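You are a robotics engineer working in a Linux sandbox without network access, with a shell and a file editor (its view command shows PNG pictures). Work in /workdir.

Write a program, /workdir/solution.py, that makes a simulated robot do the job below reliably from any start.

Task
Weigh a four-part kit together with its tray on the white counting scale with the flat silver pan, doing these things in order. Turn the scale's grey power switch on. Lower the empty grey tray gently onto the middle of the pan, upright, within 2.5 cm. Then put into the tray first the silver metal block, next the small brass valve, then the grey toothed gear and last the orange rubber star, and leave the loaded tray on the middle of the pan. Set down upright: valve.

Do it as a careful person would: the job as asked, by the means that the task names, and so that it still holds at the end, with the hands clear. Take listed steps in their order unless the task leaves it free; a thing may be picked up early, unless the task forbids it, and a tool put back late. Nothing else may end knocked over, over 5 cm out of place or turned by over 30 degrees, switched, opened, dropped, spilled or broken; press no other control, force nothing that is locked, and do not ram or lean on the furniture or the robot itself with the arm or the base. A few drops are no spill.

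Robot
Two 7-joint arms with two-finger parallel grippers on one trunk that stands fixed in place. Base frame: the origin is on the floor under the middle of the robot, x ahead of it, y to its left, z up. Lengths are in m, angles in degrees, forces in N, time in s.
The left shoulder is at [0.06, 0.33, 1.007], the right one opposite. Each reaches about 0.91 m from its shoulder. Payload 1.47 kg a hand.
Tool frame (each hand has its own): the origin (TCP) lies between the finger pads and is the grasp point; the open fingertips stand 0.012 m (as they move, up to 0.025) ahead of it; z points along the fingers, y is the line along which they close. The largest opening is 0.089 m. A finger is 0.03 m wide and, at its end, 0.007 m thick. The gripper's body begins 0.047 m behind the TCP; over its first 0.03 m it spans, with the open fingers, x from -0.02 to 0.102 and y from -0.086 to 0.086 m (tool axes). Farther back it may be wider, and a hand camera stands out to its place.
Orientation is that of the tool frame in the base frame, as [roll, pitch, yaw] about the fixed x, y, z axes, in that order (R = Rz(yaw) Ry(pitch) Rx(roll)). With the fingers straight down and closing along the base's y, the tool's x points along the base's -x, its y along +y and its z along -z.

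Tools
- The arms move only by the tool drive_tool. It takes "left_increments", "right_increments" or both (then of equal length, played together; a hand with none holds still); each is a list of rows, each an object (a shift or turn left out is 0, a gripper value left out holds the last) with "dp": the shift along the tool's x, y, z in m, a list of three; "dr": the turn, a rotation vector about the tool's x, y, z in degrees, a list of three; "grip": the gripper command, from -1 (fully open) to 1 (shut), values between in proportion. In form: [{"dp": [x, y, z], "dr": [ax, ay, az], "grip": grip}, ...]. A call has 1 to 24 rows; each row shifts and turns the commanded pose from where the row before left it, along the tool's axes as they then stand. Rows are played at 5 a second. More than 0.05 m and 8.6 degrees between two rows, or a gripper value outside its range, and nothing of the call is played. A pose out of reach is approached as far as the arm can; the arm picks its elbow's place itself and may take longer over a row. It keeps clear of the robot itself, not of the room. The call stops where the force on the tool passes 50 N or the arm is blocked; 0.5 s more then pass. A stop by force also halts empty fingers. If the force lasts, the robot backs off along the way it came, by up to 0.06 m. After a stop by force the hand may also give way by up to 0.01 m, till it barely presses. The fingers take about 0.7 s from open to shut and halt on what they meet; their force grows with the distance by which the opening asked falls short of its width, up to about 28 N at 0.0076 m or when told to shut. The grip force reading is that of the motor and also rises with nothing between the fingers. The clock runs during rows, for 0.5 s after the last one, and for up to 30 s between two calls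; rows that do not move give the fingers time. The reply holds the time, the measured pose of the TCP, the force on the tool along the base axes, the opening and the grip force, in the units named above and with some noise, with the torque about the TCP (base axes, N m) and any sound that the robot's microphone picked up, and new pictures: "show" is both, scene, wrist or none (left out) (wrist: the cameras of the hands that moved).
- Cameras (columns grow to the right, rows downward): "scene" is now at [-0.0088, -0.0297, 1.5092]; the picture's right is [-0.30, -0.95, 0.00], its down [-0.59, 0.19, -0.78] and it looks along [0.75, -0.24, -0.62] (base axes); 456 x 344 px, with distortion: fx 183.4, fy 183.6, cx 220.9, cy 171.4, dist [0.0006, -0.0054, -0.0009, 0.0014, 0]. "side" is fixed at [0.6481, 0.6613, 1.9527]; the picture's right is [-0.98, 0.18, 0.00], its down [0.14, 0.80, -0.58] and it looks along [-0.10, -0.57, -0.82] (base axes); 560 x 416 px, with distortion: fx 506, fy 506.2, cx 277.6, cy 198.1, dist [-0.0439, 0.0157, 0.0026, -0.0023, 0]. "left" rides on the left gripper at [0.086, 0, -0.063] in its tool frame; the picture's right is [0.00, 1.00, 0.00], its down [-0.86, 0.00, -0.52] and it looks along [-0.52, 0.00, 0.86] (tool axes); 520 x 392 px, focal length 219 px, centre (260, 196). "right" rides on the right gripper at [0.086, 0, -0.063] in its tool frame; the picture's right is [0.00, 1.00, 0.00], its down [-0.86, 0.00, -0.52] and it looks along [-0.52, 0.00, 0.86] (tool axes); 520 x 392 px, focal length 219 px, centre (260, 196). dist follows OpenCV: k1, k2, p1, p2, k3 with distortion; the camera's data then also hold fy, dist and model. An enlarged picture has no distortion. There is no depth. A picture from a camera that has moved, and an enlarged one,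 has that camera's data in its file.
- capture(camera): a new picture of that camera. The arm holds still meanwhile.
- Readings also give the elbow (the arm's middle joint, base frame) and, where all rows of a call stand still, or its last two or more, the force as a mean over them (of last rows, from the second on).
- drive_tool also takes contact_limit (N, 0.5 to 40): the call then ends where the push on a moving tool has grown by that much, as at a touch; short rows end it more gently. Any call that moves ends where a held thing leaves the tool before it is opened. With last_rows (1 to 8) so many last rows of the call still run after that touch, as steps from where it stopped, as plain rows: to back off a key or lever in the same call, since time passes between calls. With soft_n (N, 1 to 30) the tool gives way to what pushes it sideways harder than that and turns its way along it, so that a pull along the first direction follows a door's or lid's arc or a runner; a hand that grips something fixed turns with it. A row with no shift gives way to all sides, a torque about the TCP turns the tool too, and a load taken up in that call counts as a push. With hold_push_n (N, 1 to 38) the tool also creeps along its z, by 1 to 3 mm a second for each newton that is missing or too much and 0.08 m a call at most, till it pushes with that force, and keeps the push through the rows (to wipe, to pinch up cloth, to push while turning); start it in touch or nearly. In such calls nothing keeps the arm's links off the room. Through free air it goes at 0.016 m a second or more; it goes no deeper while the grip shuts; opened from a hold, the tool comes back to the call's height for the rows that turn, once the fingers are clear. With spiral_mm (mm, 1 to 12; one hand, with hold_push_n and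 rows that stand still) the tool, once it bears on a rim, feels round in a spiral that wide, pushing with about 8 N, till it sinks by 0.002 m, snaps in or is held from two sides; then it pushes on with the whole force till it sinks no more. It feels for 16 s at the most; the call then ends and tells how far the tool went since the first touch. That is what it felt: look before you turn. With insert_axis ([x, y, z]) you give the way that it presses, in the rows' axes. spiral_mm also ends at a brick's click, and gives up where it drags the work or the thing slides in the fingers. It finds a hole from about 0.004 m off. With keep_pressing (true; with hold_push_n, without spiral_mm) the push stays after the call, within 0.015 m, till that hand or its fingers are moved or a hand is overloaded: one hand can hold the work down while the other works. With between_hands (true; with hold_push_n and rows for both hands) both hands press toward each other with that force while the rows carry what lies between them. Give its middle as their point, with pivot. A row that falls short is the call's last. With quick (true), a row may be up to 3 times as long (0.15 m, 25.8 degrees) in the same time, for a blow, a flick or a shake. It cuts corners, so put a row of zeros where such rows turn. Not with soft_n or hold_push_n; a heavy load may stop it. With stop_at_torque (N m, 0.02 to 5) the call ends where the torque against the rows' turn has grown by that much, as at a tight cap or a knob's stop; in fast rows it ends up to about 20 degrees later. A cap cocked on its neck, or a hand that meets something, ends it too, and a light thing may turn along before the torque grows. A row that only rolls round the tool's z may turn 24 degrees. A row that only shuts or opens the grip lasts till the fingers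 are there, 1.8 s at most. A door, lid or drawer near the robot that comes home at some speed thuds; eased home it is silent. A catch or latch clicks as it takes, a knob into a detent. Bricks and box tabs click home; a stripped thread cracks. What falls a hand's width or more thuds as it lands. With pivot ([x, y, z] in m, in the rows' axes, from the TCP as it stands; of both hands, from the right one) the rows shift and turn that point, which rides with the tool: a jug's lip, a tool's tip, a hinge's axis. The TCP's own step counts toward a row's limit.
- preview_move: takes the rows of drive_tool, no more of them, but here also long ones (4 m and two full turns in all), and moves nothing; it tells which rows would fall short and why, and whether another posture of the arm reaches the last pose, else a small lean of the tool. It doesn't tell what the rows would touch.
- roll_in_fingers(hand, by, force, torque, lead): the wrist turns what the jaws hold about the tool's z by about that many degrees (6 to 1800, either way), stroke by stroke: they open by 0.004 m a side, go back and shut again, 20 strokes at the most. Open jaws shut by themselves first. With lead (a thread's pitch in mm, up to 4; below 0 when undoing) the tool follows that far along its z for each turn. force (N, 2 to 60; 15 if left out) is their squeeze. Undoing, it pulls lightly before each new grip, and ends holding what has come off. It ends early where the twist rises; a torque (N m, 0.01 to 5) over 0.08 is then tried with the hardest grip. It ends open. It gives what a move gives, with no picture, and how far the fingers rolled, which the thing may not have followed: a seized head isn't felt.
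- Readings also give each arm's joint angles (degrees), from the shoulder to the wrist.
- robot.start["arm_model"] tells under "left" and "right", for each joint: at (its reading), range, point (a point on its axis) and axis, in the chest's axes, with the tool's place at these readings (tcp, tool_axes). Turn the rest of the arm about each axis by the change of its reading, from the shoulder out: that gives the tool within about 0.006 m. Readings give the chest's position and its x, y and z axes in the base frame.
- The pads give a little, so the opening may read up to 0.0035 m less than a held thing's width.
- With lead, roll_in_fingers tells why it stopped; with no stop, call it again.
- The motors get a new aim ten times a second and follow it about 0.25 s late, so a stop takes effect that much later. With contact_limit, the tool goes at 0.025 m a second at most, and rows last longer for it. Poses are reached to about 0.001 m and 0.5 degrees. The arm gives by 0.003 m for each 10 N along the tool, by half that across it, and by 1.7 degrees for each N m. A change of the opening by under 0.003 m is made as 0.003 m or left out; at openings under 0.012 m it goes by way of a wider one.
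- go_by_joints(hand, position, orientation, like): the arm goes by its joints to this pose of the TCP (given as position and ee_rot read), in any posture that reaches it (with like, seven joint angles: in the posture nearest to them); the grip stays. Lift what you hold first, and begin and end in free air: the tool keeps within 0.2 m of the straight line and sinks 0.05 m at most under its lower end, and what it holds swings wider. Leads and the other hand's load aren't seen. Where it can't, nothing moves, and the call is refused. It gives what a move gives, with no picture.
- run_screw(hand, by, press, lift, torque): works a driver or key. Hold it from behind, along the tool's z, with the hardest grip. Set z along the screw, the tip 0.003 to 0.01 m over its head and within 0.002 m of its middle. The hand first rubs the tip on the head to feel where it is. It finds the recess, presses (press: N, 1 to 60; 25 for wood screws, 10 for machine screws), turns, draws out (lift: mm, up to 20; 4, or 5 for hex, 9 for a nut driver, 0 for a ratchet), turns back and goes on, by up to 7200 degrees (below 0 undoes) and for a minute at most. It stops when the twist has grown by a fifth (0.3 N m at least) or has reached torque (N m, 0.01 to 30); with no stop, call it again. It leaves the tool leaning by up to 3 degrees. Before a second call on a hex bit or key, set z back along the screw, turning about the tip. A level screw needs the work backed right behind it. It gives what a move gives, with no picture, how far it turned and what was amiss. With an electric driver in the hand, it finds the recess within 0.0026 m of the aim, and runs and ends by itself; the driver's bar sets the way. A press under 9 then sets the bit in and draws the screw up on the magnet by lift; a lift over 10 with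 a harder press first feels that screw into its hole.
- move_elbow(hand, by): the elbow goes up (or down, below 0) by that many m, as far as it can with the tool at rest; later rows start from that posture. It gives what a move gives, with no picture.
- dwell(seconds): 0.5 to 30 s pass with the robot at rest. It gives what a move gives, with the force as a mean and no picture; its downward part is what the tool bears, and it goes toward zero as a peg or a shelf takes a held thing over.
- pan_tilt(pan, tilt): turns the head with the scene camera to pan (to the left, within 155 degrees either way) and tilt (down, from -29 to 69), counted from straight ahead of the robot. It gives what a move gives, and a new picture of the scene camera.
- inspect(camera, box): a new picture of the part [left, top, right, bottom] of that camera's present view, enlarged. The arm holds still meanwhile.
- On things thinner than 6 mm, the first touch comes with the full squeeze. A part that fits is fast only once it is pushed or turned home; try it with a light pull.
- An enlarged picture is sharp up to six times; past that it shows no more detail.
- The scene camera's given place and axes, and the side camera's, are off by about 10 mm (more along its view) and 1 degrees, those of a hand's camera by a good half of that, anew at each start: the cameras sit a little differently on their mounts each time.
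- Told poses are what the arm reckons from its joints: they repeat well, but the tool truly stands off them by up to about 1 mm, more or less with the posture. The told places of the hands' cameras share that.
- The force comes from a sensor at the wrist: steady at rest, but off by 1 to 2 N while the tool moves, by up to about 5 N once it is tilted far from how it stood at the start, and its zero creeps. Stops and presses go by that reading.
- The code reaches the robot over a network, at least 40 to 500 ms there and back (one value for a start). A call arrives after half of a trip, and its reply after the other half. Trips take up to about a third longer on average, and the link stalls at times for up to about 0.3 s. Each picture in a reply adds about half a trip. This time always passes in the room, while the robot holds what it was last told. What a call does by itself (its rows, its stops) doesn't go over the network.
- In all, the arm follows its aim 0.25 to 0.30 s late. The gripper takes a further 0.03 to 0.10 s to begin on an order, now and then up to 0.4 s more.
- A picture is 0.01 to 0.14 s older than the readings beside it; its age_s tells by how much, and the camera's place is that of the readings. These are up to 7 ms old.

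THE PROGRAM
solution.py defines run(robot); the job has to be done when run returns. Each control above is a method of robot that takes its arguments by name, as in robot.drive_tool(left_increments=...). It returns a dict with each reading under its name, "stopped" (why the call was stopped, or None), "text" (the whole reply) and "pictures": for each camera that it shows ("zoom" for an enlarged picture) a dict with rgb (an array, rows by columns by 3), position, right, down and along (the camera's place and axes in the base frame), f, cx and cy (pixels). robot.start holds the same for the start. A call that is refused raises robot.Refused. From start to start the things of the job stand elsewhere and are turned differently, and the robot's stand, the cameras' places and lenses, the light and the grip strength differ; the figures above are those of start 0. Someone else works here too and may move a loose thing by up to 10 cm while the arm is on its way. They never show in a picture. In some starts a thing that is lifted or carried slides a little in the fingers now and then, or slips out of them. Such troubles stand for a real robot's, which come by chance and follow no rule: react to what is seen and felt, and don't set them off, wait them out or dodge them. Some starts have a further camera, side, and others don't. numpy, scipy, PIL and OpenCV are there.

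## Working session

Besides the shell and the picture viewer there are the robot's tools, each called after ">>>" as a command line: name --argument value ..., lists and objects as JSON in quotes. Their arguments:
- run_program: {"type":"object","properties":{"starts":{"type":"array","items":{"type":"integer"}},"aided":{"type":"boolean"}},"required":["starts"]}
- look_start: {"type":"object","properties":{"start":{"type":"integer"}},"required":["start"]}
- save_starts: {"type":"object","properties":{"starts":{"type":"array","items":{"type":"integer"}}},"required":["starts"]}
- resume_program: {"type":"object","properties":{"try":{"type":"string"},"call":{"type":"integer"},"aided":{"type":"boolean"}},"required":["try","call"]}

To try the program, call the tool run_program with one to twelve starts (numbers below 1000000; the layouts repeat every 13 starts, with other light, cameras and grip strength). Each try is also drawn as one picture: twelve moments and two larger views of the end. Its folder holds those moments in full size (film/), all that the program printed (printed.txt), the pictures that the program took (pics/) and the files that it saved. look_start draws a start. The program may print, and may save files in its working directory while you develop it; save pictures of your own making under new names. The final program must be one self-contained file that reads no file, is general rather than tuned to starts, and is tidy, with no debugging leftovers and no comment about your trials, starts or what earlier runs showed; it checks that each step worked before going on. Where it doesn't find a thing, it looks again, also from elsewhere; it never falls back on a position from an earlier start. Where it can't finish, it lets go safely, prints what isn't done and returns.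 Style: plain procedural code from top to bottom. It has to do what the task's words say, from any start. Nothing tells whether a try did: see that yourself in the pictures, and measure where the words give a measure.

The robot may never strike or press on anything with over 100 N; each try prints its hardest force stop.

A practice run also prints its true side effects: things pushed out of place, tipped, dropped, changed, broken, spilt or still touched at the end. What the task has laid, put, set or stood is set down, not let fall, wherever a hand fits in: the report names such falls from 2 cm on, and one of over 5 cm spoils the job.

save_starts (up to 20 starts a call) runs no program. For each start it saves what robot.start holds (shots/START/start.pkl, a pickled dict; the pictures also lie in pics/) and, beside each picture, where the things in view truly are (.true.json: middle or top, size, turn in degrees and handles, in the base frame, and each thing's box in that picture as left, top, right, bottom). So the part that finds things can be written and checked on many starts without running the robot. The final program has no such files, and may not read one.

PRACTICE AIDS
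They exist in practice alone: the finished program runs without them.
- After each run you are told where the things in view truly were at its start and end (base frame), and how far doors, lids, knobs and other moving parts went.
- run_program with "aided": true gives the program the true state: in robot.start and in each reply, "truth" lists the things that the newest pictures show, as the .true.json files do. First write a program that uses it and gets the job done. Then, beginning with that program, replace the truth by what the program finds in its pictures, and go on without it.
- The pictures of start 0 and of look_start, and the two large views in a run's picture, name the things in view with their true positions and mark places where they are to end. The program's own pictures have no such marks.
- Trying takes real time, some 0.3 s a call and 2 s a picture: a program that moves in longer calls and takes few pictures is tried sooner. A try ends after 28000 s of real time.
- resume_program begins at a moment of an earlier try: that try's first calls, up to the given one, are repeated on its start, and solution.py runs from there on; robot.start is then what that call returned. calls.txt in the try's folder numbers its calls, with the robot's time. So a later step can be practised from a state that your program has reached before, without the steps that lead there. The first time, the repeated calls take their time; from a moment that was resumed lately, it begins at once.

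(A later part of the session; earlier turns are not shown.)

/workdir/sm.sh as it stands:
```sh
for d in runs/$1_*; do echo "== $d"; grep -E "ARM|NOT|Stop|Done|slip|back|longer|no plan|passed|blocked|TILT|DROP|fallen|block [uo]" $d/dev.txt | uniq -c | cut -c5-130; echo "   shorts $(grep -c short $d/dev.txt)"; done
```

>>> run_program --starts '[100,101,102,103,104,105,106,107,108,109,110,111]' --aided true

```text
start 100: the program ran to its end; ended at 813 s after 403 calls; force stops 0; side effects: none; picture: runs/027_start100/film.png
truly, at the start (base frame, m): counting scale power switch middle [0.476, 0.003, 0.843], turned to 0.0 degrees (shut 0.0, open 90.0); counting tray middle [0.72, -0.428, 0.82], turned -90.0 degrees; scale pan top [0.63, -0.1, 0.926], turned -90.0 degrees; valve block middle [0.576, 0.255, 0.822], turned -27.0 degrees; counting tray top [0.72, -0.428, 0.804], turned -90.0 degrees; poppet valve middle [0.412, 0.336, 0.82], turned -46.0 degrees; hardened pump gear middle [0.614, 0.127, 0.809], turned -157.0 degrees; coupling spider middle [0.665, 0.285, 0.807], turned -81.0 degrees; scale pan middle [0.63, -0.1, 0.921], slid to -0.0 (shut 0.0, open 0.005); counting scale tare button middle [0.479, -0.095, 0.84], slid to -0.0 (shut 0.0, open 0.004); counting scale sample button middle [0.479, -0.155, 0.84], slid to -0.0 (shut 0.0, open 0.004); silencer middle [0.76, 0.184, 0.827], turned 90.0 degrees; poppet stem middle [0.412, 0.336, 0.854], slid to -0.0 (shut 0.0, open 0.008)
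truly, at the end (base frame, m): counting scale power switch middle [0.476, 0.004, 0.843], turned to 90.0 degrees (shut 0.0, open 90.0); counting tray middle [0.631, -0.101, 0.945], turned 0.0 degrees; scale pan top [0.63, -0.1, 0.925], turned -90.0 degrees; valve block middle [0.671, -0.134, 0.952], turned -89.0 degrees; counting tray top [0.631, -0.101, 0.929], turned 0.0 degrees; poppet valve middle [0.679, -0.054, 0.949], turned -79.0 degrees; hardened pump gear middle [0.609, -0.072, 0.938], turned -113.0 degrees; coupling spider middle [0.601, -0.148, 0.936], turned -129.0 degrees; length gauge probe middle [0.65, -0.82, 1.099], slid to 0.0 (shut 0.0, open 0.08); air decay tester sealing pad middle [0.67, 0.56, 1.06], slid to 0.0 (shut 0.0, open 0.08)
truly, parts that move: counting scale power switch turns from 0 (shut) to 90 (open) degrees: 0 at the start, 0 to 90 on the way, 90 at the end; scale pan slides from 0 (shut) to 5 (open) mm: -0 at the start, -0 to 0.8 on the way, 0.5 at the end; counting scale tare button slides from 0 (shut) to 4 (open) mm: -0 at the start, -0 to -0 on the way, -0 at the end; counting scale sample button slides from 0 (shut) to 4 (open) mm: -0 at the start, -0 to -0 on the way, -0 at the end; poppet stem slides from 0 (shut) to 8 (open) mm: -0 at the start, -0 to -0 on the way, -0 at the end; air decay tester sealing pad slides from 0 (shut) to 80 (open) mm: 0 at the start, 0 to 0 on the way, 0 at the end; length gauge power switch turns from 0 (shut) to 90 (open) degrees: 0 at the start, 0 to 0 on the way, 0 at the end; length gauge probe slides from 0 (shut) to 80 (open) mm: 0 at the start, 0 to 0 on the way, 0 at the end

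start 101: the program ran to its end; ended at 704 s after 361 calls; force stops 0; side effects: none; picture: runs/027_start101/film.png
truly, at the start (base frame, m): counting scale power switch middle [0.476, 0.003, 0.843], turned to 0.0 degrees (shut 0.0, open 90.0); counting tray middle [0.593, -0.342, 0.82], turned -90.0 degrees; scale pan top [0.63, -0.1, 0.926], turned -90.0 degrees; valve block middle [0.508, 0.327, 0.822], turned -143.0 degrees; counting tray top [0.593, -0.342, 0.804], turned -90.0 degrees; poppet valve middle [0.628, 0.102, 0.82], turned 87.0 degrees; hardened pump gear middle [0.412, 0.26, 0.809], turned 90.0 degrees; coupling spider middle [0.468, 0.157, 0.807], turned -9.0 degrees; counting scale sample button middle [0.479, -0.155, 0.84], slid to -0.0 (shut 0.0, open 0.004); counting scale tare button middle [0.479, -0.095, 0.84], slid to -0.0 (shut 0.0, open 0.004); scale pan middle [0.63, -0.1, 0.921], slid to -0.0 (shut 0.0, open 0.005); poppet stem middle [0.628, 0.102, 0.854], slid to -0.0 (shut 0.0, open 0.008)
truly, at the end (base frame, m): counting scale power switch middle [0.476, 0.004, 0.843], turned to 89.8 degrees (shut 0.0, open 90.0); counting tray middle [0.633, -0.1, 0.945], turned 0.0 degrees; scale pan top [0.63, -0.1, 0.925], turned -90.0 degrees; valve block middle [0.66, -0.138, 0.952], turned 179.0 degrees; counting tray top [0.633, -0.1, 0.929], turned 0.0 degrees; poppet valve middle [0.677, -0.054, 0.949], turned 72.0 degrees; hardened pump gear middle [0.605, -0.066, 0.938], turned 21.0 degrees; coupling spider middle [0.592, -0.142, 0.936], turned -10.0 degrees; length gauge probe middle [0.65, -0.82, 1.099], slid to 0.0 (shut 0.0, open 0.08); air decay tester sealing pad middle [0.67, 0.56, 1.06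], slid to 0.0 (shut 0.0, open 0.08)
truly, parts that move: counting scale power switch turns from 0 (shut) to 90 (open) degrees: 0 at the start, 0 to 89.8 on the way, 89.8 at the end; counting scale sample button slides from 0 (shut) to 4 (open) mm: -0 at the start, -0 to -0 on the way, -0 at the end; counting scale tare button slides from 0 (shut) to 4 (open) mm: -0 at the start, -0 to -0 on the way, -0 at the end; scale pan slides from 0 (shut) to 5 (open) mm: -0 at the start, -0 to 0.5 on the way, 0.5 at the end; poppet stem slides from 0 (shut) to 8 (open) mm: -0 at the start, -0 to -0 on the way, -0 at the end; air decay tester sealing pad slides from 0 (shut) to 80 (open) mm: 0 at the start, 0 to 0 on the way, 0 at the end; length gauge power switch turns from 0 (shut) to 90 (open) degrees: 0 at the start, 0 to 0 on the way, 0 at the end; length gauge probe slides from 0 (shut) to 80 (open) mm: 0 at the start, 0 to 0 on the way, 0 at the end

start 102: the program ran to its end; ended at 539 s after 279 calls; force stops 0; side effects: none; picture: runs/027_start102/film.png
truly, at the start (base frame, m): counting scale power switch middle [0.444, -0.37, 0.843], turned to 0.0 degrees (shut 0.0, open 90.0); counting tray middle [0.381, -0.791, 0.82], turned -135.0 degrees; scale pan top [0.481, -0.552, 0.926], turned -135.0 degrees; valve block middle [0.682, -0.144, 0.822], turned -115.0 degrees; counting tray top [0.381, -0.791, 0.804], turned -135.0 degrees; poppet valve middle [0.503, -0.313, 0.82], turned 58.0 degrees; hardened pump gear middle [0.784, -0.019, 0.809], turned 135.0 degrees; coupling spider middle [0.626, -0.352, 0.807], turned 96.0 degrees; scale pan middle [0.481, -0.552, 0.921], slid to -0.0 (shut 0.0, open 0.005); counting scale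 sample button middle [0.335, -0.484, 0.84], slid to -0.0 (shut 0.0, open 0.004); counting scale tare button middle [0.377, -0.441, 0.84], slid to -0.0 (shut 0.0, open 0.004); poppet stem middle [0.503, -0.313, 0.854], slid to -0.0 (shut 0.0, open 0.008)
truly, at the end (base frame, m): counting scale power switch middle [0.445, -0.369, 0.843], turned to 90.0 degrees (shut 0.0, open 90.0); counting tray middle [0.481, -0.552, 0.945], turned -45.0 degrees; scale pan top [0.481, -0.552, 0.925], turned -135.0 degrees; valve block middle [0.473, -0.6, 0.952], turned 135.0 degrees; counting tray top [0.481, -0.552, 0.929], turned -45.0 degrees; poppet valve middle [0.544, -0.553, 0.949], turned -59.0 degrees; hardened pump gear middle [0.484, -0.51, 0.938], turned 76.0 degrees; coupling spider middle [0.422, -0.555, 0.936], turned 126.0 degrees; poppet stem middle [0.544, -0.553, 0.983], slid to -0.0 (shut 0.0, open 0.008)
truly, parts that move: counting scale power switch turns from 0 (shut) to 90 (open) degrees: 0 at the start, 0 to 90 on the way, 90 at the end; scale pan slides from 0 (shut) to 5 (open) mm: -0 at the start, -0 to 0.5 on the way, 0.5 at the end; counting scale sample button slides from 0 (shut) to 4 (open) mm: -0 at the start, -0 to -0 on the way, -0 at the end; counting scale tare button slides from 0 (shut) to 4 (open) mm: -0 at the start, -0 to -0 on the way, -0 at the end; poppet stem slides from 0 (shut) to 8 (open) mm: -0 at the start, -0 to -0 on the way, -0 at the end; length gauge power switch turns from 0 (shut) to 90 (open) degrees: 0 at the start, 0 to 0 on the way, 0 at the end; length gauge probe slides from 0 (shut) to 80 (open) mm: 0 at the start, 0 to 0 on the way, 0 at the end; coils drawer slides from 0 (shut) to 359 (open) mm: 0 at the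 start, 0 to 0 on the way, 0 at the end

start 103: the program ran to its end; ended at 799 s after 416 calls; force stops 0; side effects: none; picture: runs/027_start103/film.png
truly, at the start (base frame, m): counting scale power switch middle [0.526, 0.053, 0.843], turned to 0.0 degrees (shut 0.0, open 90.0); counting tray middle [0.718, -0.36, 0.82], turned -90.0 degrees; scale pan top [0.68, -0.05, 0.926], turned -90.0 degrees; valve block middle [0.55, 0.181, 0.822], turned 13.0 degrees; counting tray top [0.718, -0.36, 0.804], turned -90.0 degrees; poppet valve middle [0.723, 0.269, 0.82], turned -69.0 degrees; hardened pump gear middle [0.549, 0.438, 0.809], turned -171.0 degrees; coupling spider middle [0.799, 0.153, 0.807], turned 1.0 degrees; counting scale sample button middle [0.529, -0.105, 0.84], slid to -0.0 (shut 0.0, open 0.004); counting scale tare button middle [0.529, -0.045, 0.84], slid to -0.0 (shut 0.0, open 0.004); scale pan middle [0.68, -0.05, 0.921], slid to -0.0 (shut 0.0, open 0.005)
truly, at the end (base frame, m): counting scale power switch middle [0.526, 0.054, 0.843], turned to 90.0 degrees (shut 0.0, open 90.0); counting tray middle [0.681, -0.05, 0.945], turned 0.0 degrees; scale pan top [0.68, -0.05, 0.925], turned -90.0 degrees; valve block middle [0.716, -0.082, 0.952], turned 90.0 degrees; counting tray top [0.681, -0.05, 0.929], turned 0.0 degrees; poppet valve middle [0.725, -0.001, 0.949], turned -35.0 degrees; hardened pump gear middle [0.651, -0.018, 0.938], turned 180.0 degrees; coupling spider middle [0.64, -0.094, 0.936], turned 66.0 degrees; length gauge probe middle [0.7, -0.77, 1.099], slid to 0.0 (shut 0.0, open 0.08)
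truly, parts that move: counting scale power switch turns from 0 (shut) to 90 (open) degrees: 0 at the start, 0 to 90 on the way, 90 at the end; counting scale sample button slides from 0 (shut) to 4 (open) mm: -0 at the start, -0 to -0 on the way, -0 at the end; counting scale tare button slides from 0 (shut) to 4 (open) mm: -0 at the start, -0 to -0 on the way, -0 at the end; scale pan slides from 0 (shut) to 5 (open) mm: -0 at the start, -0 to 0.6 on the way, 0.5 at the end; length gauge power switch turns from 0 (shut) to 90 (open) degrees: 0 at the start, 0 to 0 on the way, 0 at the end; length gauge probe slides from 0 (shut) to 80 (open) mm: 0 at the start, 0 to 0 on the way, 0 at the end; coils drawer slides from 0 (shut) to 359 (open) mm: 0 at the start, 0 to 0 on the way, 0 at the end; poppet stem slides from 0 (shut) to 8 (open) mm: -0 at the start, -0 to -0 on the way, -0 at the end

start 104: the program ran to its end; ended at 637 s after 299 calls; force stops 0; side effects: none; picture: runs/027_start104/film.png
truly, at the start (base frame, m): counting scale power switch middle [0.526, 0.003, 0.843], turned to 0.0 degrees (shut 0.0, open 90.0); counting tray middle [0.533, -0.415, 0.82], turned -90.0 degrees; scale pan top [0.68, -0.1, 0.926], turned -90.0 degrees; valve block middle [0.722, 0.265, 0.822], turned 153.0 degrees; counting tray top [0.533, -0.415, 0.804], turned -90.0 degrees; poppet valve middle [0.749, 0.143, 0.82], turned -168.0 degrees; hardened pump gear middle [0.621, 0.274, 0.809], turned 180.0 degrees; coupling spider middle [0.517, 0.237, 0.807], turned 91.0 degrees; counting scale tare button middle [0.529, -0.095, 0.84], slid to -0.0 (shut 0.0, open 0.004); counting scale sample button middle [0.529, -0.155, 0.84], slid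 to -0.0 (shut 0.0, open 0.004); scale pan middle [0.68, -0.1, 0.921], slid to -0.0 (shut 0.0, open 0.005); poppet stem middle [0.749, 0.143, 0.854], slid to -0.0 (shut 0.0, open 0.008)
truly, at the end (base frame, m): counting scale power switch middle [0.526, 0.003, 0.843], turned to 90.0 degrees (shut 0.0, open 90.0); counting tray middle [0.681, -0.102, 0.945], turned 0.0 degrees; scale pan top [0.68, -0.1, 0.925], turned -90.0 degrees; valve block middle [0.71, -0.13, 0.952], turned 75.0 degrees; counting tray top [0.681, -0.102, 0.929], turned 0.0 degrees; poppet valve middle [0.722, -0.054, 0.949], turned -166.0 degrees; hardened pump gear middle [0.653, -0.07, 0.938], turned 167.0 degrees; coupling spider middle [0.645, -0.145, 0.936], turned 46.0 degrees; length gauge probe middle [0.7, -0.82, 1.099], slid to 0.0 (shut 0.0, open 0.08)
truly, parts that move: counting scale power switch turns from 0 (shut) to 90 (open) degrees: 0 at the start, 0 to 90 on the way, 90 at the end; counting scale tare button slides from 0 (shut) to 4 (open) mm: -0 at the start, -0 to -0 on the way, -0 at the end; counting scale sample button slides from 0 (shut) to 4 (open) mm: -0 at the start, -0 to -0 on the way, -0 at the end; scale pan slides from 0 (shut) to 5 (open) mm: -0 at the start, -0 to 0.5 on the way, 0.5 at the end; poppet stem slides from 0 (shut) to 8 (open) mm: -0 at the start, -0 to -0 on the way, -0 at the end; length gauge power switch turns from 0 (shut) to 90 (open) degrees: 0 at the start, 0 to 0 on the way, 0 at the end; length gauge probe slides from 0 (shut) to 80 (open) mm: 0 at the start, 0 to 0 on the way, 0 at the end; coils drawer slides from 0 (shut) to 359 (open) mm: 0 at the start, 0 to 0 on the way, 0 at the end

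start 105: the program ran to its end; ended at 513 s after 254 calls; force stops 0; side effects: none; picture: runs/027_start105/film.png
truly, at the start (base frame, m): counting scale power switch middle [0.576, 0.053, 0.843], turned to 0.0 degrees (shut 0.0, open 90.0); counting tray middle [0.811, -0.376, 0.82], turned -90.0 degrees; scale pan top [0.73, -0.05, 0.926], turned -90.0 degrees; valve block middle [0.753, 0.212, 0.822], turned 131.0 degrees; counting tray top [0.811, -0.376, 0.804], turned -90.0 degrees; poppet valve middle [0.52, -0.055, 0.82], turned -162.0 degrees; hardened pump gear middle [0.601, 0.375, 0.809], turned 7.0 degrees; coupling spider middle [0.528, 0.295, 0.807], turned -154.0 degrees; poppet stem middle [0.52, -0.055, 0.854], slid to -0.0 (shut 0.0, open 0.008); counting scale tare button middle [0.579, -0.045, 0.84], slid to -0.0 (shut 0.0, open 0.004); counting scale sample button middle [0.579, -0.105, 0.84], slid to -0.0 (shut 0.0, open 0.004); scale pan middle [0.73, -0.05, 0.921], slid to -0.0 (shut 0.0, open 0.005)
truly, at the end (base frame, m): counting scale power switch middle [0.576, 0.054, 0.843], turned to 90.0 degrees (shut 0.0, open 90.0); counting tray middle [0.73, -0.049, 0.945], turned 0.0 degrees; scale pan top [0.73, -0.05, 0.925], turned -90.0 degrees; valve block middle [0.753, -0.085, 0.952], turned 165.0 degrees; counting tray top [0.73, -0.049, 0.929], turned 0.0 degrees; poppet valve middle [0.766, -0.003, 0.949], turned 159.0 degrees; hardened pump gear middle [0.701, -0.017, 0.938], turned -18.0 degrees; coupling spider middle [0.686, -0.087, 0.936], turned 165.0 degrees
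truly, parts that move: counting scale power switch turns from 0 (shut) to 90 (open) degrees: 0 at the start, 0 to 90 on the way, 90 at the end; poppet stem slides from 0 (shut) to 8 (open) mm: -0 at the start, -0 to -0 on the way, -0 at the end; counting scale tare button slides from 0 (shut) to 4 (open) mm: -0 at the start, -0 to -0 on the way, -0 at the end; counting scale sample button slides from 0 (shut) to 4 (open) mm: -0 at the start, -0 to -0 on the way, -0 at the end; scale pan slides from 0 (shut) to 5 (open) mm: -0 at the start, -0 to 0.5 on the way, 0.5 at the end; length gauge power switch turns from 0 (shut) to 90 (open) degrees: 0 at the start, 0 to 0 on the way, 0 at the end; length gauge probe slides from 0 (shut) to 80 (open) mm: 0 at the start, 0 to 0 on the way, 0 at the end; coils drawer slides from 0 (shut) to 359 (open) mm: 0 at the start, 0 to 0 on the way, 0 at the end

start 106: the program ran to its end; ended at 686 s after 316 calls; force stops 0; side effects: none; picture: runs/027_start106/film.png
truly, at the start (base frame, m): counting scale power switch middle [0.426, -0.147, 0.843], turned to 0.0 degrees (shut 0.0, open 90.0); counting tray middle [0.486, -0.548, 0.82], turned -90.0 degrees; scale pan top [0.58, -0.25, 0.926], turned -90.0 degrees; valve block middle [0.374, -0.051, 0.822], turned 60.0 degrees; counting tray top [0.486, -0.548, 0.804], turned -90.0 degrees; poppet valve middle [0.436, 0.21, 0.82], turned 98.0 degrees; hardened pump gear middle [0.39, 0.329, 0.809], turned 89.0 degrees; coupling spider middle [0.631, -0.051, 0.807], turned -54.0 degrees; counting scale tare button middle [0.429, -0.245, 0.84], slid to -0.0 (shut 0.0, open 0.004); scale pan middle [0.58, -0.25, 0.921], slid to -0.0 (shut 0.0,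 open 0.005); poppet stem middle [0.436, 0.21, 0.854], slid to -0.0 (shut 0.0, open 0.008); counting scale sample button middle [0.429, -0.305, 0.84], slid to -0.0 (shut 0.0, open 0.004); silencer middle [0.678, 0.07, 0.827], turned 90.0 degrees
truly, at the end (base frame, m): counting scale power switch middle [0.426, -0.146, 0.843], turned to 90.0 degrees (shut 0.0, open 90.0); counting tray middle [0.581, -0.25, 0.945], turned 0.0 degrees; scale pan top [0.58, -0.25, 0.925], turned -90.0 degrees; valve block middle [0.609, -0.289, 0.952], turned -180.0 degrees; counting tray top [0.581, -0.25, 0.929], turned 0.0 degrees; poppet valve middle [0.625, -0.205, 0.949], turned 115.0 degrees; hardened pump gear middle [0.554, -0.217, 0.938], turned 22.0 degrees; coupling spider middle [0.541, -0.297, 0.936], turned -134.0 degrees
truly, parts that move: counting scale power switch turns from 0 (shut) to 90 (open) degrees: 0 at the start, 0 to 90 on the way, 90 at the end; counting scale tare button slides from 0 (shut) to 4 (open) mm: -0 at the start, -0 to -0 on the way, -0 at the end; scale pan slides from 0 (shut) to 5 (open) mm: -0 at the start, -0 to 0.5 on the way, 0.5 at the end; poppet stem slides from 0 (shut) to 8 (open) mm: -0 at the start, -0 to -0 on the way, -0 at the end; counting scale sample button slides from 0 (shut) to 4 (open) mm: -0 at the start, -0 to -0 on the way, -0 at the end; air decay tester sealing pad slides from 0 (shut) to 80 (open) mm: 0 at the start, 0 to 0 on the way, 0 at the end; air decay tester test button slides from 0 (shut) to 4 (open) mm: -0 at the start, -0 to -0 on the way, -0 at the end; air decay tester power switch turns from 0 (shut) to 90 (open) degrees: 0 at the start, 0 to 0 on the way, 0 at the end

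start 107: the program ran to its end; ended at 541 s after 281 calls; force stops 0; side effects: none; picture: runs/027_start107/film.png
truly, at the start (base frame, m): counting scale power switch middle [0.444, -0.37, 0.843], turned to 0.0 degrees (shut 0.0, open 90.0); counting tray middle [0.142, -0.675, 0.82], turned -135.0 degrees; scale pan top [0.481, -0.552, 0.926], turned -135.0 degrees; valve block middle [0.63, -0.2, 0.822], turned -169.0 degrees; counting tray top [0.142, -0.675, 0.804], turned -135.0 degrees; poppet valve middle [0.566, -0.274, 0.82], turned 47.0 degrees; hardened pump gear middle [0.704, -0.099, 0.809], turned 13.0 degrees; coupling spider middle [0.651, -0.418, 0.807], turned -61.0 degrees; scale pan middle [0.481, -0.552, 0.921], slid to -0.0 (shut 0.0, open 0.005); counting scale sample button middle [0.335, -0.484, 0.84], slid to -0.0 (shut 0.0, open 0.004); counting scale tare button middle [0.377, -0.441, 0.84], slid to -0.0 (shut 0.0, open 0.004); poppet stem middle [0.566, -0.274, 0.854], slid to -0.0 (shut 0.0, open 0.008)
truly, at the end (base frame, m): counting scale power switch middle [0.445, -0.369, 0.843], turned to 90.0 degrees (shut 0.0, open 90.0); counting tray middle [0.48, -0.552, 0.945], turned -45.0 degrees; scale pan top [0.481, -0.552, 0.925], turned -135.0 degrees; valve block middle [0.472, -0.601, 0.952], turned 135.0 degrees; counting tray top [0.48, -0.552, 0.929], turned -45.0 degrees; poppet valve middle [0.545, -0.55, 0.949], turned 48.0 degrees; hardened pump gear middle [0.484, -0.511, 0.938], turned 177.0 degrees; coupling spider middle [0.422, -0.556, 0.936], turned -134.0 degrees; poppet stem middle [0.545, -0.55, 0.983], slid to -0.0 (shut 0.0, open 0.008)
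truly, parts that move: counting scale power switch turns from 0 (shut) to 90 (open) degrees: 0 at the start, 0 to 90 on the way, 90 at the end; scale pan slides from 0 (shut) to 5 (open) mm: -0 at the start, -0 to 0.6 on the way, 0.5 at the end; counting scale sample button slides from 0 (shut) to 4 (open) mm: -0 at the start, -0 to -0 on the way, -0 at the end; counting scale tare button slides from 0 (shut) to 4 (open) mm: -0 at the start, -0 to -0 on the way, -0 at the end; poppet stem slides from 0 (shut) to 8 (open) mm: -0 at the start, -0 to -0 on the way, -0 at the end; length gauge power switch turns from 0 (shut) to 90 (open) degrees: 0 at the start, 0 to 0 on the way, 0 at the end; length gauge probe slides from 0 (shut) to 80 (open) mm: 0 at the start, 0 to 0 on the way, 0 at the end; coils drawer slides from 0 (shut) to 359 (open) mm: 0 at the start, 0 to 0 on the way, 0 at the end

start 108: the program ran to its end; ended at 547 s after 289 calls; force stops 0; side effects: none; picture: runs/027_start108/film.png
truly, at the start (base frame, m): counting scale power switch middle [0.476, 0.053, 0.843], turned to 0.0 degrees (shut 0.0, open 90.0); counting tray middle [0.502, -0.303, 0.82], turned -90.0 degrees; scale pan top [0.63, -0.05, 0.926], turned -90.0 degrees; valve block middle [0.712, 0.172, 0.822], turned -100.0 degrees; counting tray top [0.502, -0.303, 0.804], turned -90.0 degrees; poppet valve middle [0.66, 0.285, 0.82], turned 120.0 degrees; hardened pump gear middle [0.481, 0.576, 0.809], turned -101.0 degrees; coupling spider middle [0.612, 0.165, 0.807], turned -47.0 degrees; counting scale sample button middle [0.479, -0.105, 0.84], slid to -0.0 (shut 0.0, open 0.004); counting scale tare button middle [0.479, -0.045, 0.84], slid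 to -0.0 (shut 0.0, open 0.004); scale pan middle [0.63, -0.05, 0.921], slid to -0.0 (shut 0.0, open 0.005)
truly, at the end (base frame, m): counting scale power switch middle [0.476, 0.054, 0.843], turned to 90.0 degrees (shut 0.0, open 90.0); counting tray middle [0.633, -0.049, 0.945], turned 0.0 degrees; scale pan top [0.63, -0.05, 0.925], turned -90.0 degrees; valve block middle [0.661, -0.09, 0.952], turned -1.0 degrees; counting tray top [0.633, -0.049, 0.929], turned 0.0 degrees; poppet valve middle [0.673, -0.006, 0.949], turned 126.0 degrees; hardened pump gear middle [0.606, -0.017, 0.938], turned -139.0 degrees; coupling spider middle [0.594, -0.093, 0.936], turned 5.0 degrees; length gauge probe middle [0.65, -0.77, 1.099], slid to 0.0 (shut 0.0, open 0.08); air decay tester sealing pad middle [0.67, 0.61, 1.06], slid to 0.0 (shut 0.0, open 0.08)
truly, parts that move: counting scale power switch turns from 0 (shut) to 90 (open) degrees: 0 at the start, 0 to 90 on the way, 90 at the end; counting scale sample button slides from 0 (shut) to 4 (open) mm: -0 at the start, -0 to -0 on the way, -0 at the end; counting scale tare button slides from 0 (shut) to 4 (open) mm: -0 at the start, -0 to -0 on the way, -0 at the end; scale pan slides from 0 (shut) to 5 (open) mm: -0 at the start, -0 to 0.5 on the way, 0.5 at the end; air decay tester sealing pad slides from 0 (shut) to 80 (open) mm: 0 at the start, 0 to 0 on the way, 0 at the end; length gauge power switch turns from 0 (shut) to 90 (open) degrees: 0 at the start, 0 to 0 on the way, 0 at the end; coils drawer slides from 0 (shut) to 359 (open) mm: 0 at the start, 0 to 0 on the way, 0 at the end; poppet stem slides from 0 (shut) to 8 (open) mm: -0 at the start, -0 to -0 on the way, -0 at the end

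start 109: the program ran to its end; ended at 500 s after 255 calls; force stops 0; side effects: none; picture: runs/027_start109/film.png
truly, at the start (base frame, m): counting scale power switch middle [0.526, 0.053, 0.843], turned to 0.0 degrees (shut 0.0, open 90.0); counting tray middle [0.742, -0.388, 0.82], turned -90.0 degrees; scale pan top [0.68, -0.05, 0.926], turned -90.0 degrees; valve block middle [0.524, 0.148, 0.822], turned -127.0 degrees; counting tray top [0.742, -0.388, 0.804], turned -90.0 degrees; poppet valve middle [0.61, 0.165, 0.82], turned -53.0 degrees; hardened pump gear middle [0.465, 0.355, 0.809], turned -14.0 degrees; coupling spider middle [0.719, 0.21, 0.807], turned -109.0 degrees; counting scale tare button middle [0.529, -0.045, 0.84], slid to -0.0 (shut 0.0, open 0.004); poppet stem middle [0.61, 0.165, 0.854], slid to -0.0 (shut 0.0, open 0.008); counting scale sample button middle [0.529, -0.105, 0.84], slid to -0.0 (shut 0.0, open 0.004); scale pan middle [0.68, -0.05, 0.921], slid to -0.0 (shut 0.0, open 0.005)
truly, at the end (base frame, m): counting scale power switch middle [0.526, 0.054, 0.843], turned to 89.4 degrees (shut 0.0, open 90.0); counting tray middle [0.68, -0.052, 0.945], turned 0.0 degrees; scale pan top [0.68, -0.05, 0.925], turned -90.0 degrees; valve block middle [0.715, -0.085, 0.952], turned -90.0 degrees; counting tray top [0.68, -0.052, 0.929], turned 0.0 degrees; poppet valve middle [0.722, -0.004, 0.949], turned -6.0 degrees; hardened pump gear middle [0.653, -0.016, 0.938], turned -13.0 degrees; coupling spider middle [0.646, -0.096, 0.936], turned -134.0 degrees; length gauge probe middle [0.7, -0.77, 1.099], slid to 0.0 (shut 0.0, open 0.08)
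truly, parts that move: counting scale power switch turns from 0 (shut) to 90 (open) degrees: 0 at the start, 0 to 90 on the way, 89.4 at the end; counting scale tare button slides from 0 (shut) to 4 (open) mm: -0 at the start, -0 to -0 on the way, -0 at the end; poppet stem slides from 0 (shut) to 8 (open) mm: -0 at the start, -0 to -0 on the way, -0 at the end; counting scale sample button slides from 0 (shut) to 4 (open) mm: -0 at the start, -0 to -0 on the way, -0 at the end; scale pan slides from 0 (shut) to 5 (open) mm: -0 at the start, -0 to 0.5 on the way, 0.5 at the end; air decay tester sealing pad slides from 0 (shut) to 80 (open) mm: 0 at the start, 0 to 0 on the way, 0 at the end; length gauge power switch turns from 0 (shut) to 90 (open) degrees: 0 at the start, 0 to 0 on the way, 0 at the end; length gauge probe slides from 0 (shut) to 80 (open) mm: 0 at the start, 0 to 0 on the way, 0 at the end

start 110: the program ran to its end; ended at 489 s after 274 calls; force stops 0; side effects: none; picture: runs/027_start110/film.png
truly, at the start (base frame, m): counting scale power switch middle [0.444, -0.37, 0.843], turned to 0.0 degrees (shut 0.0, open 90.0); counting tray middle [0.324, -0.807, 0.82], turned -135.0 degrees; scale pan top [0.481, -0.552, 0.926], turned -135.0 degrees; valve block middle [0.779, -0.246, 0.822], turned -71.0 degrees; counting tray top [0.324, -0.807, 0.804], turned -135.0 degrees; poppet valve middle [0.553, -0.266, 0.82], turned -14.0 degrees; hardened pump gear middle [0.619, -0.108, 0.809], turned 138.0 degrees; coupling spider middle [0.672, -0.409, 0.807], turned -101.0 degrees; scale pan middle [0.481, -0.552, 0.921], slid to -0.0 (shut 0.0, open 0.005); counting scale tare button middle [0.377, -0.441,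 0.84], slid to -0.0 (shut 0.0, open 0.004); counting scale sample button middle [0.335, -0.484, 0.84], slid to -0.0 (shut 0.0, open 0.004); poppet stem middle [0.553, -0.266, 0.854], slid to -0.0 (shut 0.0, open 0.008)
truly, at the end (base frame, m): counting scale power switch middle [0.445, -0.369, 0.843], turned to 90.0 degrees (shut 0.0, open 90.0); counting tray middle [0.48, -0.551, 0.945], turned -45.0 degrees; scale pan top [0.481, -0.552, 0.925], turned -135.0 degrees; valve block middle [0.485, -0.599, 0.952], turned -135.0 degrees; counting tray top [0.48, -0.551, 0.929], turned -45.0 degrees; poppet valve middle [0.547, -0.548, 0.949], turned -11.0 degrees; hardened pump gear middle [0.487, -0.512, 0.938], turned 133.0 degrees; coupling spider middle [0.422, -0.555, 0.936], turned -75.0 degrees; poppet stem middle [0.547, -0.548, 0.983], slid to -0.0 (shut 0.0, open 0.008)
truly, parts that move: counting scale power switch turns from 0 (shut) to 90 (open) degrees: 0 at the start, 0 to 90 on the way, 90 at the end; scale pan slides from 0 (shut) to 5 (open) mm: -0 at the start, -0 to 0.5 on the way, 0.5 at the end; counting scale tare button slides from 0 (shut) to 4 (open) mm: -0 at the start, -0 to -0 on the way, -0 at the end; counting scale sample button slides from 0 (shut) to 4 (open) mm: -0 at the start, -0 to -0 on the way, -0 at the end; poppet stem slides from 0 (shut) to 8 (open) mm: -0 at the start, -0 to -0 on the way, -0 at the end; length gauge power switch turns from 0 (shut) to 90 (open) degrees: 0 at the start, 0 to 0 on the way, 0 at the end; length gauge probe slides from 0 (shut) to 80 (open) mm: 0 at the start, 0 to 0 on the way, 0 at the end; coils drawer slides from 0 (shut) to 359 (open) mm: 0 at the start, 0 to 0 on the way, 0 at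 the end

start 111: the program ran to its end; ended at 311 s after 253 calls; force stops 0; side effects: none; picture: runs/027_start111/film.png
truly, at the start (base frame, m): counting scale power switch middle [0.326, -0.147, 0.843], turned to 0.0 degrees (shut 0.0, open 90.0); counting tray middle [0.381, -0.561, 0.82], turned -90.0 degrees; scale pan top [0.48, -0.25, 0.926], turned -90.0 degrees; valve block middle [0.55, 0.173, 0.822], turned -140.0 degrees; counting tray top [0.381, -0.561, 0.804], turned -90.0 degrees; poppet valve middle [0.31, -0.21, 0.82], turned 45.0 degrees; hardened pump gear middle [0.376, -0.057, 0.809], turned -48.0 degrees; coupling spider middle [0.371, 0.14, 0.807], turned -131.0 degrees; scale pan middle [0.48, -0.25, 0.921], slid to -0.0 (shut 0.0, open 0.005); silencer middle [0.61, 0.011, 0.827], turned 90.0 degrees; counting scale sample button middle [0.329, -0.305, 0.84], slid to -0.0 (shut 0.0, open 0.004); poppet stem middle [0.31, -0.21, 0.854], slid to -0.0 (shut 0.0, open 0.008); counting scale tare button middle [0.329, -0.245, 0.84], slid to -0.0 (shut 0.0, open 0.004); air decay tester sealing pad middle [0.52, 0.41, 1.06], slid to 0.0 (shut 0.0, open 0.08); shop rag middle [0.774, 0.076, 0.805], its own corners [[0.823, 0.022, 0.801], [0.825, 0.028, 0.802], [0.826, 0.032, 0.803], [0.813, 0.028, 0.806]], 28% lying open
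truly, at the end (base frame, m): counting scale power switch middle [0.326, -0.147, 0.843], turned to 89.8 degrees (shut 0.0, open 90.0); counting tray middle [0.381, -0.561, 0.82], turned -90.0 degrees; scale pan top [0.48, -0.25, 0.926], turned -90.0 degrees; valve block middle [0.55, 0.173, 0.822], turned -140.0 degrees; counting tray top [0.381, -0.561, 0.804], turned -90.0 degrees; poppet valve middle [0.38, 0.059, 0.82], turned 32.0 degrees; hardened pump gear middle [0.376, -0.057, 0.809], turned -48.0 degrees; coupling spider middle [0.371, 0.14, 0.807], turned -131.0 degrees; scale pan middle [0.48, -0.25, 0.921], slid to -0.0 (shut 0.0, open 0.005); counting scale sample button middle [0.329, -0.305, 0.84], slid to -0.0 (shut 0.0, open 0.004); counting scale tare button middle [0.329, -0.245, 0.84], slid to -0.0 (shut 0.0, open 0.004); air decay tester sealing pad middle [0.52, 0.41, 1.06], slid to 0.0 (shut 0.0, open 0.08)
truly, parts that move: counting scale power switch turns from 0 (shut) to 90 (open) degrees: 0 at the start, 0 to 89.8 on the way, 89.8 at the end; scale pan slides from 0 (shut) to 5 (open) mm: -0 at the start, -0 to -0 on the way, -0 at the end; counting scale sample button slides from 0 (shut) to 4 (open) mm: -0 at the start, -0 to -0 on the way, -0 at the end; poppet stem slides from 0 (shut) to 8 (open) mm: -0 at the start, -0 to -0 on the way, -0 at the end; counting scale tare button slides from 0 (shut) to 4 (open) mm: -0 at the start, -0 to -0 on the way, -0 at the end; air decay tester sealing pad slides from 0 (shut) to 80 (open) mm: 0 at the start, 0 to 0 on the way, 0 at the end; air decay tester test button slides from 0 (shut) to 4 (open) mm: -0 at the start, -0 to -0 on the way, -0 at the end; air decay tester power switch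 turns from 0 (shut) to 90 (open) degrees: 0 at the start, 0 to 0 on the way, 0 at the end
```

```bash
cd /workdir; sh sm.sh 027 | grep -v "go_by_joints" | cut -c1-110; echo; grep -v mounts runs/027_start111/dev.txt | cut -c1-140 | uniq -c | tail -42
```

```text
== runs/027_start100
  3 the block is no longer where it was
  1 the block is no longer where it was
  1 Done: the scale is on and the loaded tray is on the middle of its pan.
   shorts 0
== runs/027_start101
  1    see 83.0 tray 10 0.94 0.43 NOT FOUND 12s
  1    see 135.0 tray 3 0.58 0.54 0.58 NOT FOUND 5s
  1 the valve is no longer where it was
  1 the gear slipped out
  1 Done: the scale is on and the loaded tray is on the middle of its pan.
   shorts 0
== runs/027_start102
  1 the valve is no longer where it was
  1 Done: the scale is on and the loaded tray is on the middle of its pan.
   shorts 0
== runs/027_start103
  1    ARM 253.4 drive_tool l [ 176  -66  -90   70 -102   79   64] [0.7046, -0.0639, 1.0371]
  1    ARM 255.5 drive_tool l [ 175  -66  -90   71 -102   79   64] [0.7046, -0.0643, 1.0373]
  1    ARM 257.7 drive_tool l [ 175  -70  -84   71 -108   83   63] [0.7034, -0.0644, 1.0364]
  1    ARM 259.8 drive_tool l [ 175  -69  -86   71 -107   82   63] [0.7049, -0.0644, 1.037]
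  1 the block goes back: its way or its goal has changed
  1 the valve slipped out
  1    see 454.6 valve 3 0.79 1.29 fallen valve 1,0,0/-1 TILT 91 13s
  1    near 479.6 fallen valve 0.51 of 0.89 4mm
  1 the valve slipped out
  1 the gear is no longer where it was
  1 Done: the scale is on and the loaded tray is on the middle of its pan.
   shorts 0
== runs/027_start104
  1 the star is no longer where it was
  1 Done: the scale is on and the loaded tray is on the middle of its pan.
   shorts 0
== runs/027_start105
  1 Done: the scale is on and the loaded tray is on the middle of its pan.
   shorts 0
== runs/027_start106
  1 the block is no longer where it was
  1 Done: the scale is on and the loaded tray is on the middle of its pan.
   shorts 0
== runs/027_start107
  1 the gear slipped out
  1 Done: the scale is on and the loaded tray is on the middle of its pan.
   shorts 0
== runs/027_start108
  1 Done: the scale is on and the loaded tray is on the middle of its pan.
   shorts 1
== runs/027_start109
  1 Done: the scale is on and the loaded tray is on the middle of its pan.
   shorts 0
== runs/027_start110
  1 the block is no longer where it was
  1 Done: the scale is on and the loaded tray is on the middle of its pan.
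   shorts 0
== runs/027_start111
  1    ARM 249.0 drive_tool r [  27  -14  -42   93 -175  -95   94] [0.3154, -0.3987, 1.1753]
  1    ARM 250.9 drive_tool r [  31  -14  -46   92 -175  -95   97] [0.3172, -0.4068, 1.1783]
  1    ARM 252.8 drive_tool r [  28  -14  -42   93 -175  -95   94] [0.3164, -0.3995, 1.1751]
  1    ARM 254.7 drive_tool r [  32  -14  -47   92 -175  -95   97] [0.3177, -0.4068, 1.1774]
  1    ARM 257.5 drive_tool r [  32  -14  -47   92 -175  -95   97] [0.3175, -0.4067, 1.1773]
  1    ARM 259.4 drive_tool r [  32  -14  -47   92 -175  -95   96] [0.3171, -0.4075, 1.1775]
  1    ARM 261.3 drive_tool r [  32  -14  -48   92 -175  -95   95] [0.3179, -0.4083, 1.1762]
  1    ARM 263.2 drive_tool r [  32  -14  -47   92 -175  -94   97] [0.3178, -0.4063, 1.1764]
  1    ARM 284.7 drive_tool r [  32  -14  -47   92 -175  -95   96] [0.3178, -0.4064, 1.1764]
  1    ARM 286.6 drive_tool r [  32  -13  -48   92 -175  -95   95] [0.318, -0.408, 1.1766]
  1    ARM 288.5 drive_tool r [  32  -13  -48   92 -175  -95   95] [0.3179, -0.4078, 1.1767]
  1    ARM 290.4 drive_tool r [  32  -13  -47   92 -175  -95   96] [0.318, -0.4076, 1.1768]
  1    ARM 296.9 drive_tool r [  32  -13  -48   92 -175  -95   95] [0.318, -0.4076, 1.1768]
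  1    ARM 298.8 drive_tool r [  32  -13  -48   92 -175  -95   95] [0.3188, -0.4089, 1.1765]
  1    ARM 300.7 drive_tool r [  32  -14  -48   92 -175  -95   95] [0.3175, -0.408, 1.1766]
  1    ARM 302.6 drive_tool r [  32  -13  -47   92 -175  -95   95] [0.3178, -0.407, 1.1766]
  1 tray no plan
  1 Stopped: no hand can take the tray. Not done: tray, block, valve, gear, star.
  1    ARM 304.5 drive_tool r [  32  -13  -48   92 -175  -95   95] [0.3188, -0.4077, 1.1764]
  1    ARM 306.4 drive_tool r [  32  -14  -47   92 -175  -95   94] [0.3171, -0.408, 1.1756]
  1    ARM 308.3 drive_tool r [  32  -13  -48   92 -175  -95   94] [0.3185, -0.4076, 1.1755]
  1    ARM 310.2 drive_tool r [  31  -14  -47   92 -175  -95   95] [0.3175, -0.407, 1.1767]
   shorts 95

      1    near 142.8 valve 0.89 of 0.79 2mm
      1    grip True 0.0312 27.4 put z 0.8445
      1    stop 158.8 l  the force on the tool changed  [0.3696, 0.0651, 0.8443] [0.1, -0.6, -1.7] 0.0312
      1    ARM 176.2 go_by_joints l [-51 -30   1 108   0  47   0] [0.3577, 0.6846, 1.3548]
      1    see 199.3 valve 3 1.94  1,-0,0/-0 0s
      1    see 199.3 gear 3 2.15  0,-1,0/3 0s
      1    see 199.3 star 3 2.23  0,-0,0/0 0s
      1    short l 18 (row 14: the arm would meet the other arm; short b
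      1    short r 18 (row 15: the arm would meet the robot's body; shor
      1    short l 18 (row 16: the arm would meet the other arm; short b
      1    stop 233.3 r  the torque grew by the amount ['heard: click'] [0.3014, -0.1534, 0.8472] [-0.1, -1.2, 0.6] 0.0115
      1    ARM 249.0 drive_tool r [  27  -14  -42   93 -175  -95   94] [0.3154, -0.3987, 1.1753]
      1    ARM 250.9 drive_tool r [  31  -14  -46   92 -175  -95   97] [0.3172, -0.4068, 1.1783]
      1    ARM 252.8 drive_tool r [  28  -14  -42   93 -175  -95   94] [0.3164, -0.3995, 1.1751]
      1    ARM 254.7 drive_tool r [  32  -14  -47   92 -175  -95   97] [0.3177, -0.4068, 1.1774]
      3    short r 10 (row 4: joint 6, 7 at its end (1 is at the shoulde
      1    short r 10 (row 3: joint 6, 7 at its end (1 is at the shoulde
      2    short r 6 (row 2: joint 5, 6 at its end (1 is at the shoulde
      1    short r 10 (row 3: joint 6, 7 at its end (1 is at the shoulde
      1    short r 10 (row 2: joint 5, 6 at its end (1 is at the shoulde
      3    short r 10 (row 4: joint 6, 7 at its end (1 is at the shoulde
      1    short r 10 (row 2: joint 5, 6 at its end (1 is at the shoulde
      1    ARM 257.5 drive_tool r [  32  -14  -47   92 -175  -95   97] [0.3175, -0.4067, 1.1773]
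      1    ARM 259.4 drive_tool r [  32  -14  -47   92 -175  -95   96] [0.3171, -0.4075, 1.1775]
      1    ARM 261.3 drive_tool r [  32  -14  -48   92 -175  -95   95] [0.3179, -0.4083, 1.1762]
      1    ARM 263.2 drive_tool r [  32  -14  -47   92 -175  -94   97] [0.3178, -0.4063, 1.1764]
     12    short r 14 (row 2: joint 5, 6 at its end (1 is at the shoulde
      1    ARM 284.7 drive_tool r [  32  -14  -47   92 -175  -95   96] [0.3178, -0.4064, 1.1764]
      1    ARM 286.6 drive_tool r [  32  -13  -48   92 -175  -95   95] [0.318, -0.408, 1.1766]
      1    ARM 288.5 drive_tool r [  32  -13  -48   92 -175  -95   95] [0.3179, -0.4078, 1.1767]
      1    ARM 290.4 drive_tool r [  32  -13  -47   92 -175  -95   96] [0.318, -0.4076, 1.1768]
     60    short r 14 (row 2: joint 5, 6 at its end (1 is at the shoulde
      1    ARM 296.9 drive_tool r [  32  -13  -48   92 -175  -95   95] [0.318, -0.4076, 1.1768]
      1    ARM 298.8 drive_tool r [  32  -13  -48   92 -175  -95   95] [0.3188, -0.4089, 1.1765]
      1    ARM 300.7 drive_tool r [  32  -14  -48   92 -175  -95   95] [0.3175, -0.408, 1.1766]
      1    ARM 302.6 drive_tool r [  32  -13  -47   92 -175  -95   95] [0.3178, -0.407, 1.1766]
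      1 tray no plan
      1 Stopped: no hand can take the tray. Not done: tray, block, valve, gear, star.
      1    ARM 304.5 drive_tool r [  32  -13  -48   92 -175  -95   95] [0.3188, -0.4077, 1.1764]
      1    ARM 306.4 drive_tool r [  32  -14  -47   92 -175  -95   94] [0.3171, -0.408, 1.1756]
      1    ARM 308.3 drive_tool r [  32  -13  -48   92 -175  -95   94] [0.3185, -0.4076, 1.1755]
      1    ARM 310.2 drive_tool r [  31  -14  -47   92 -175  -95   95] [0.3175, -0.407, 1.1767]
```

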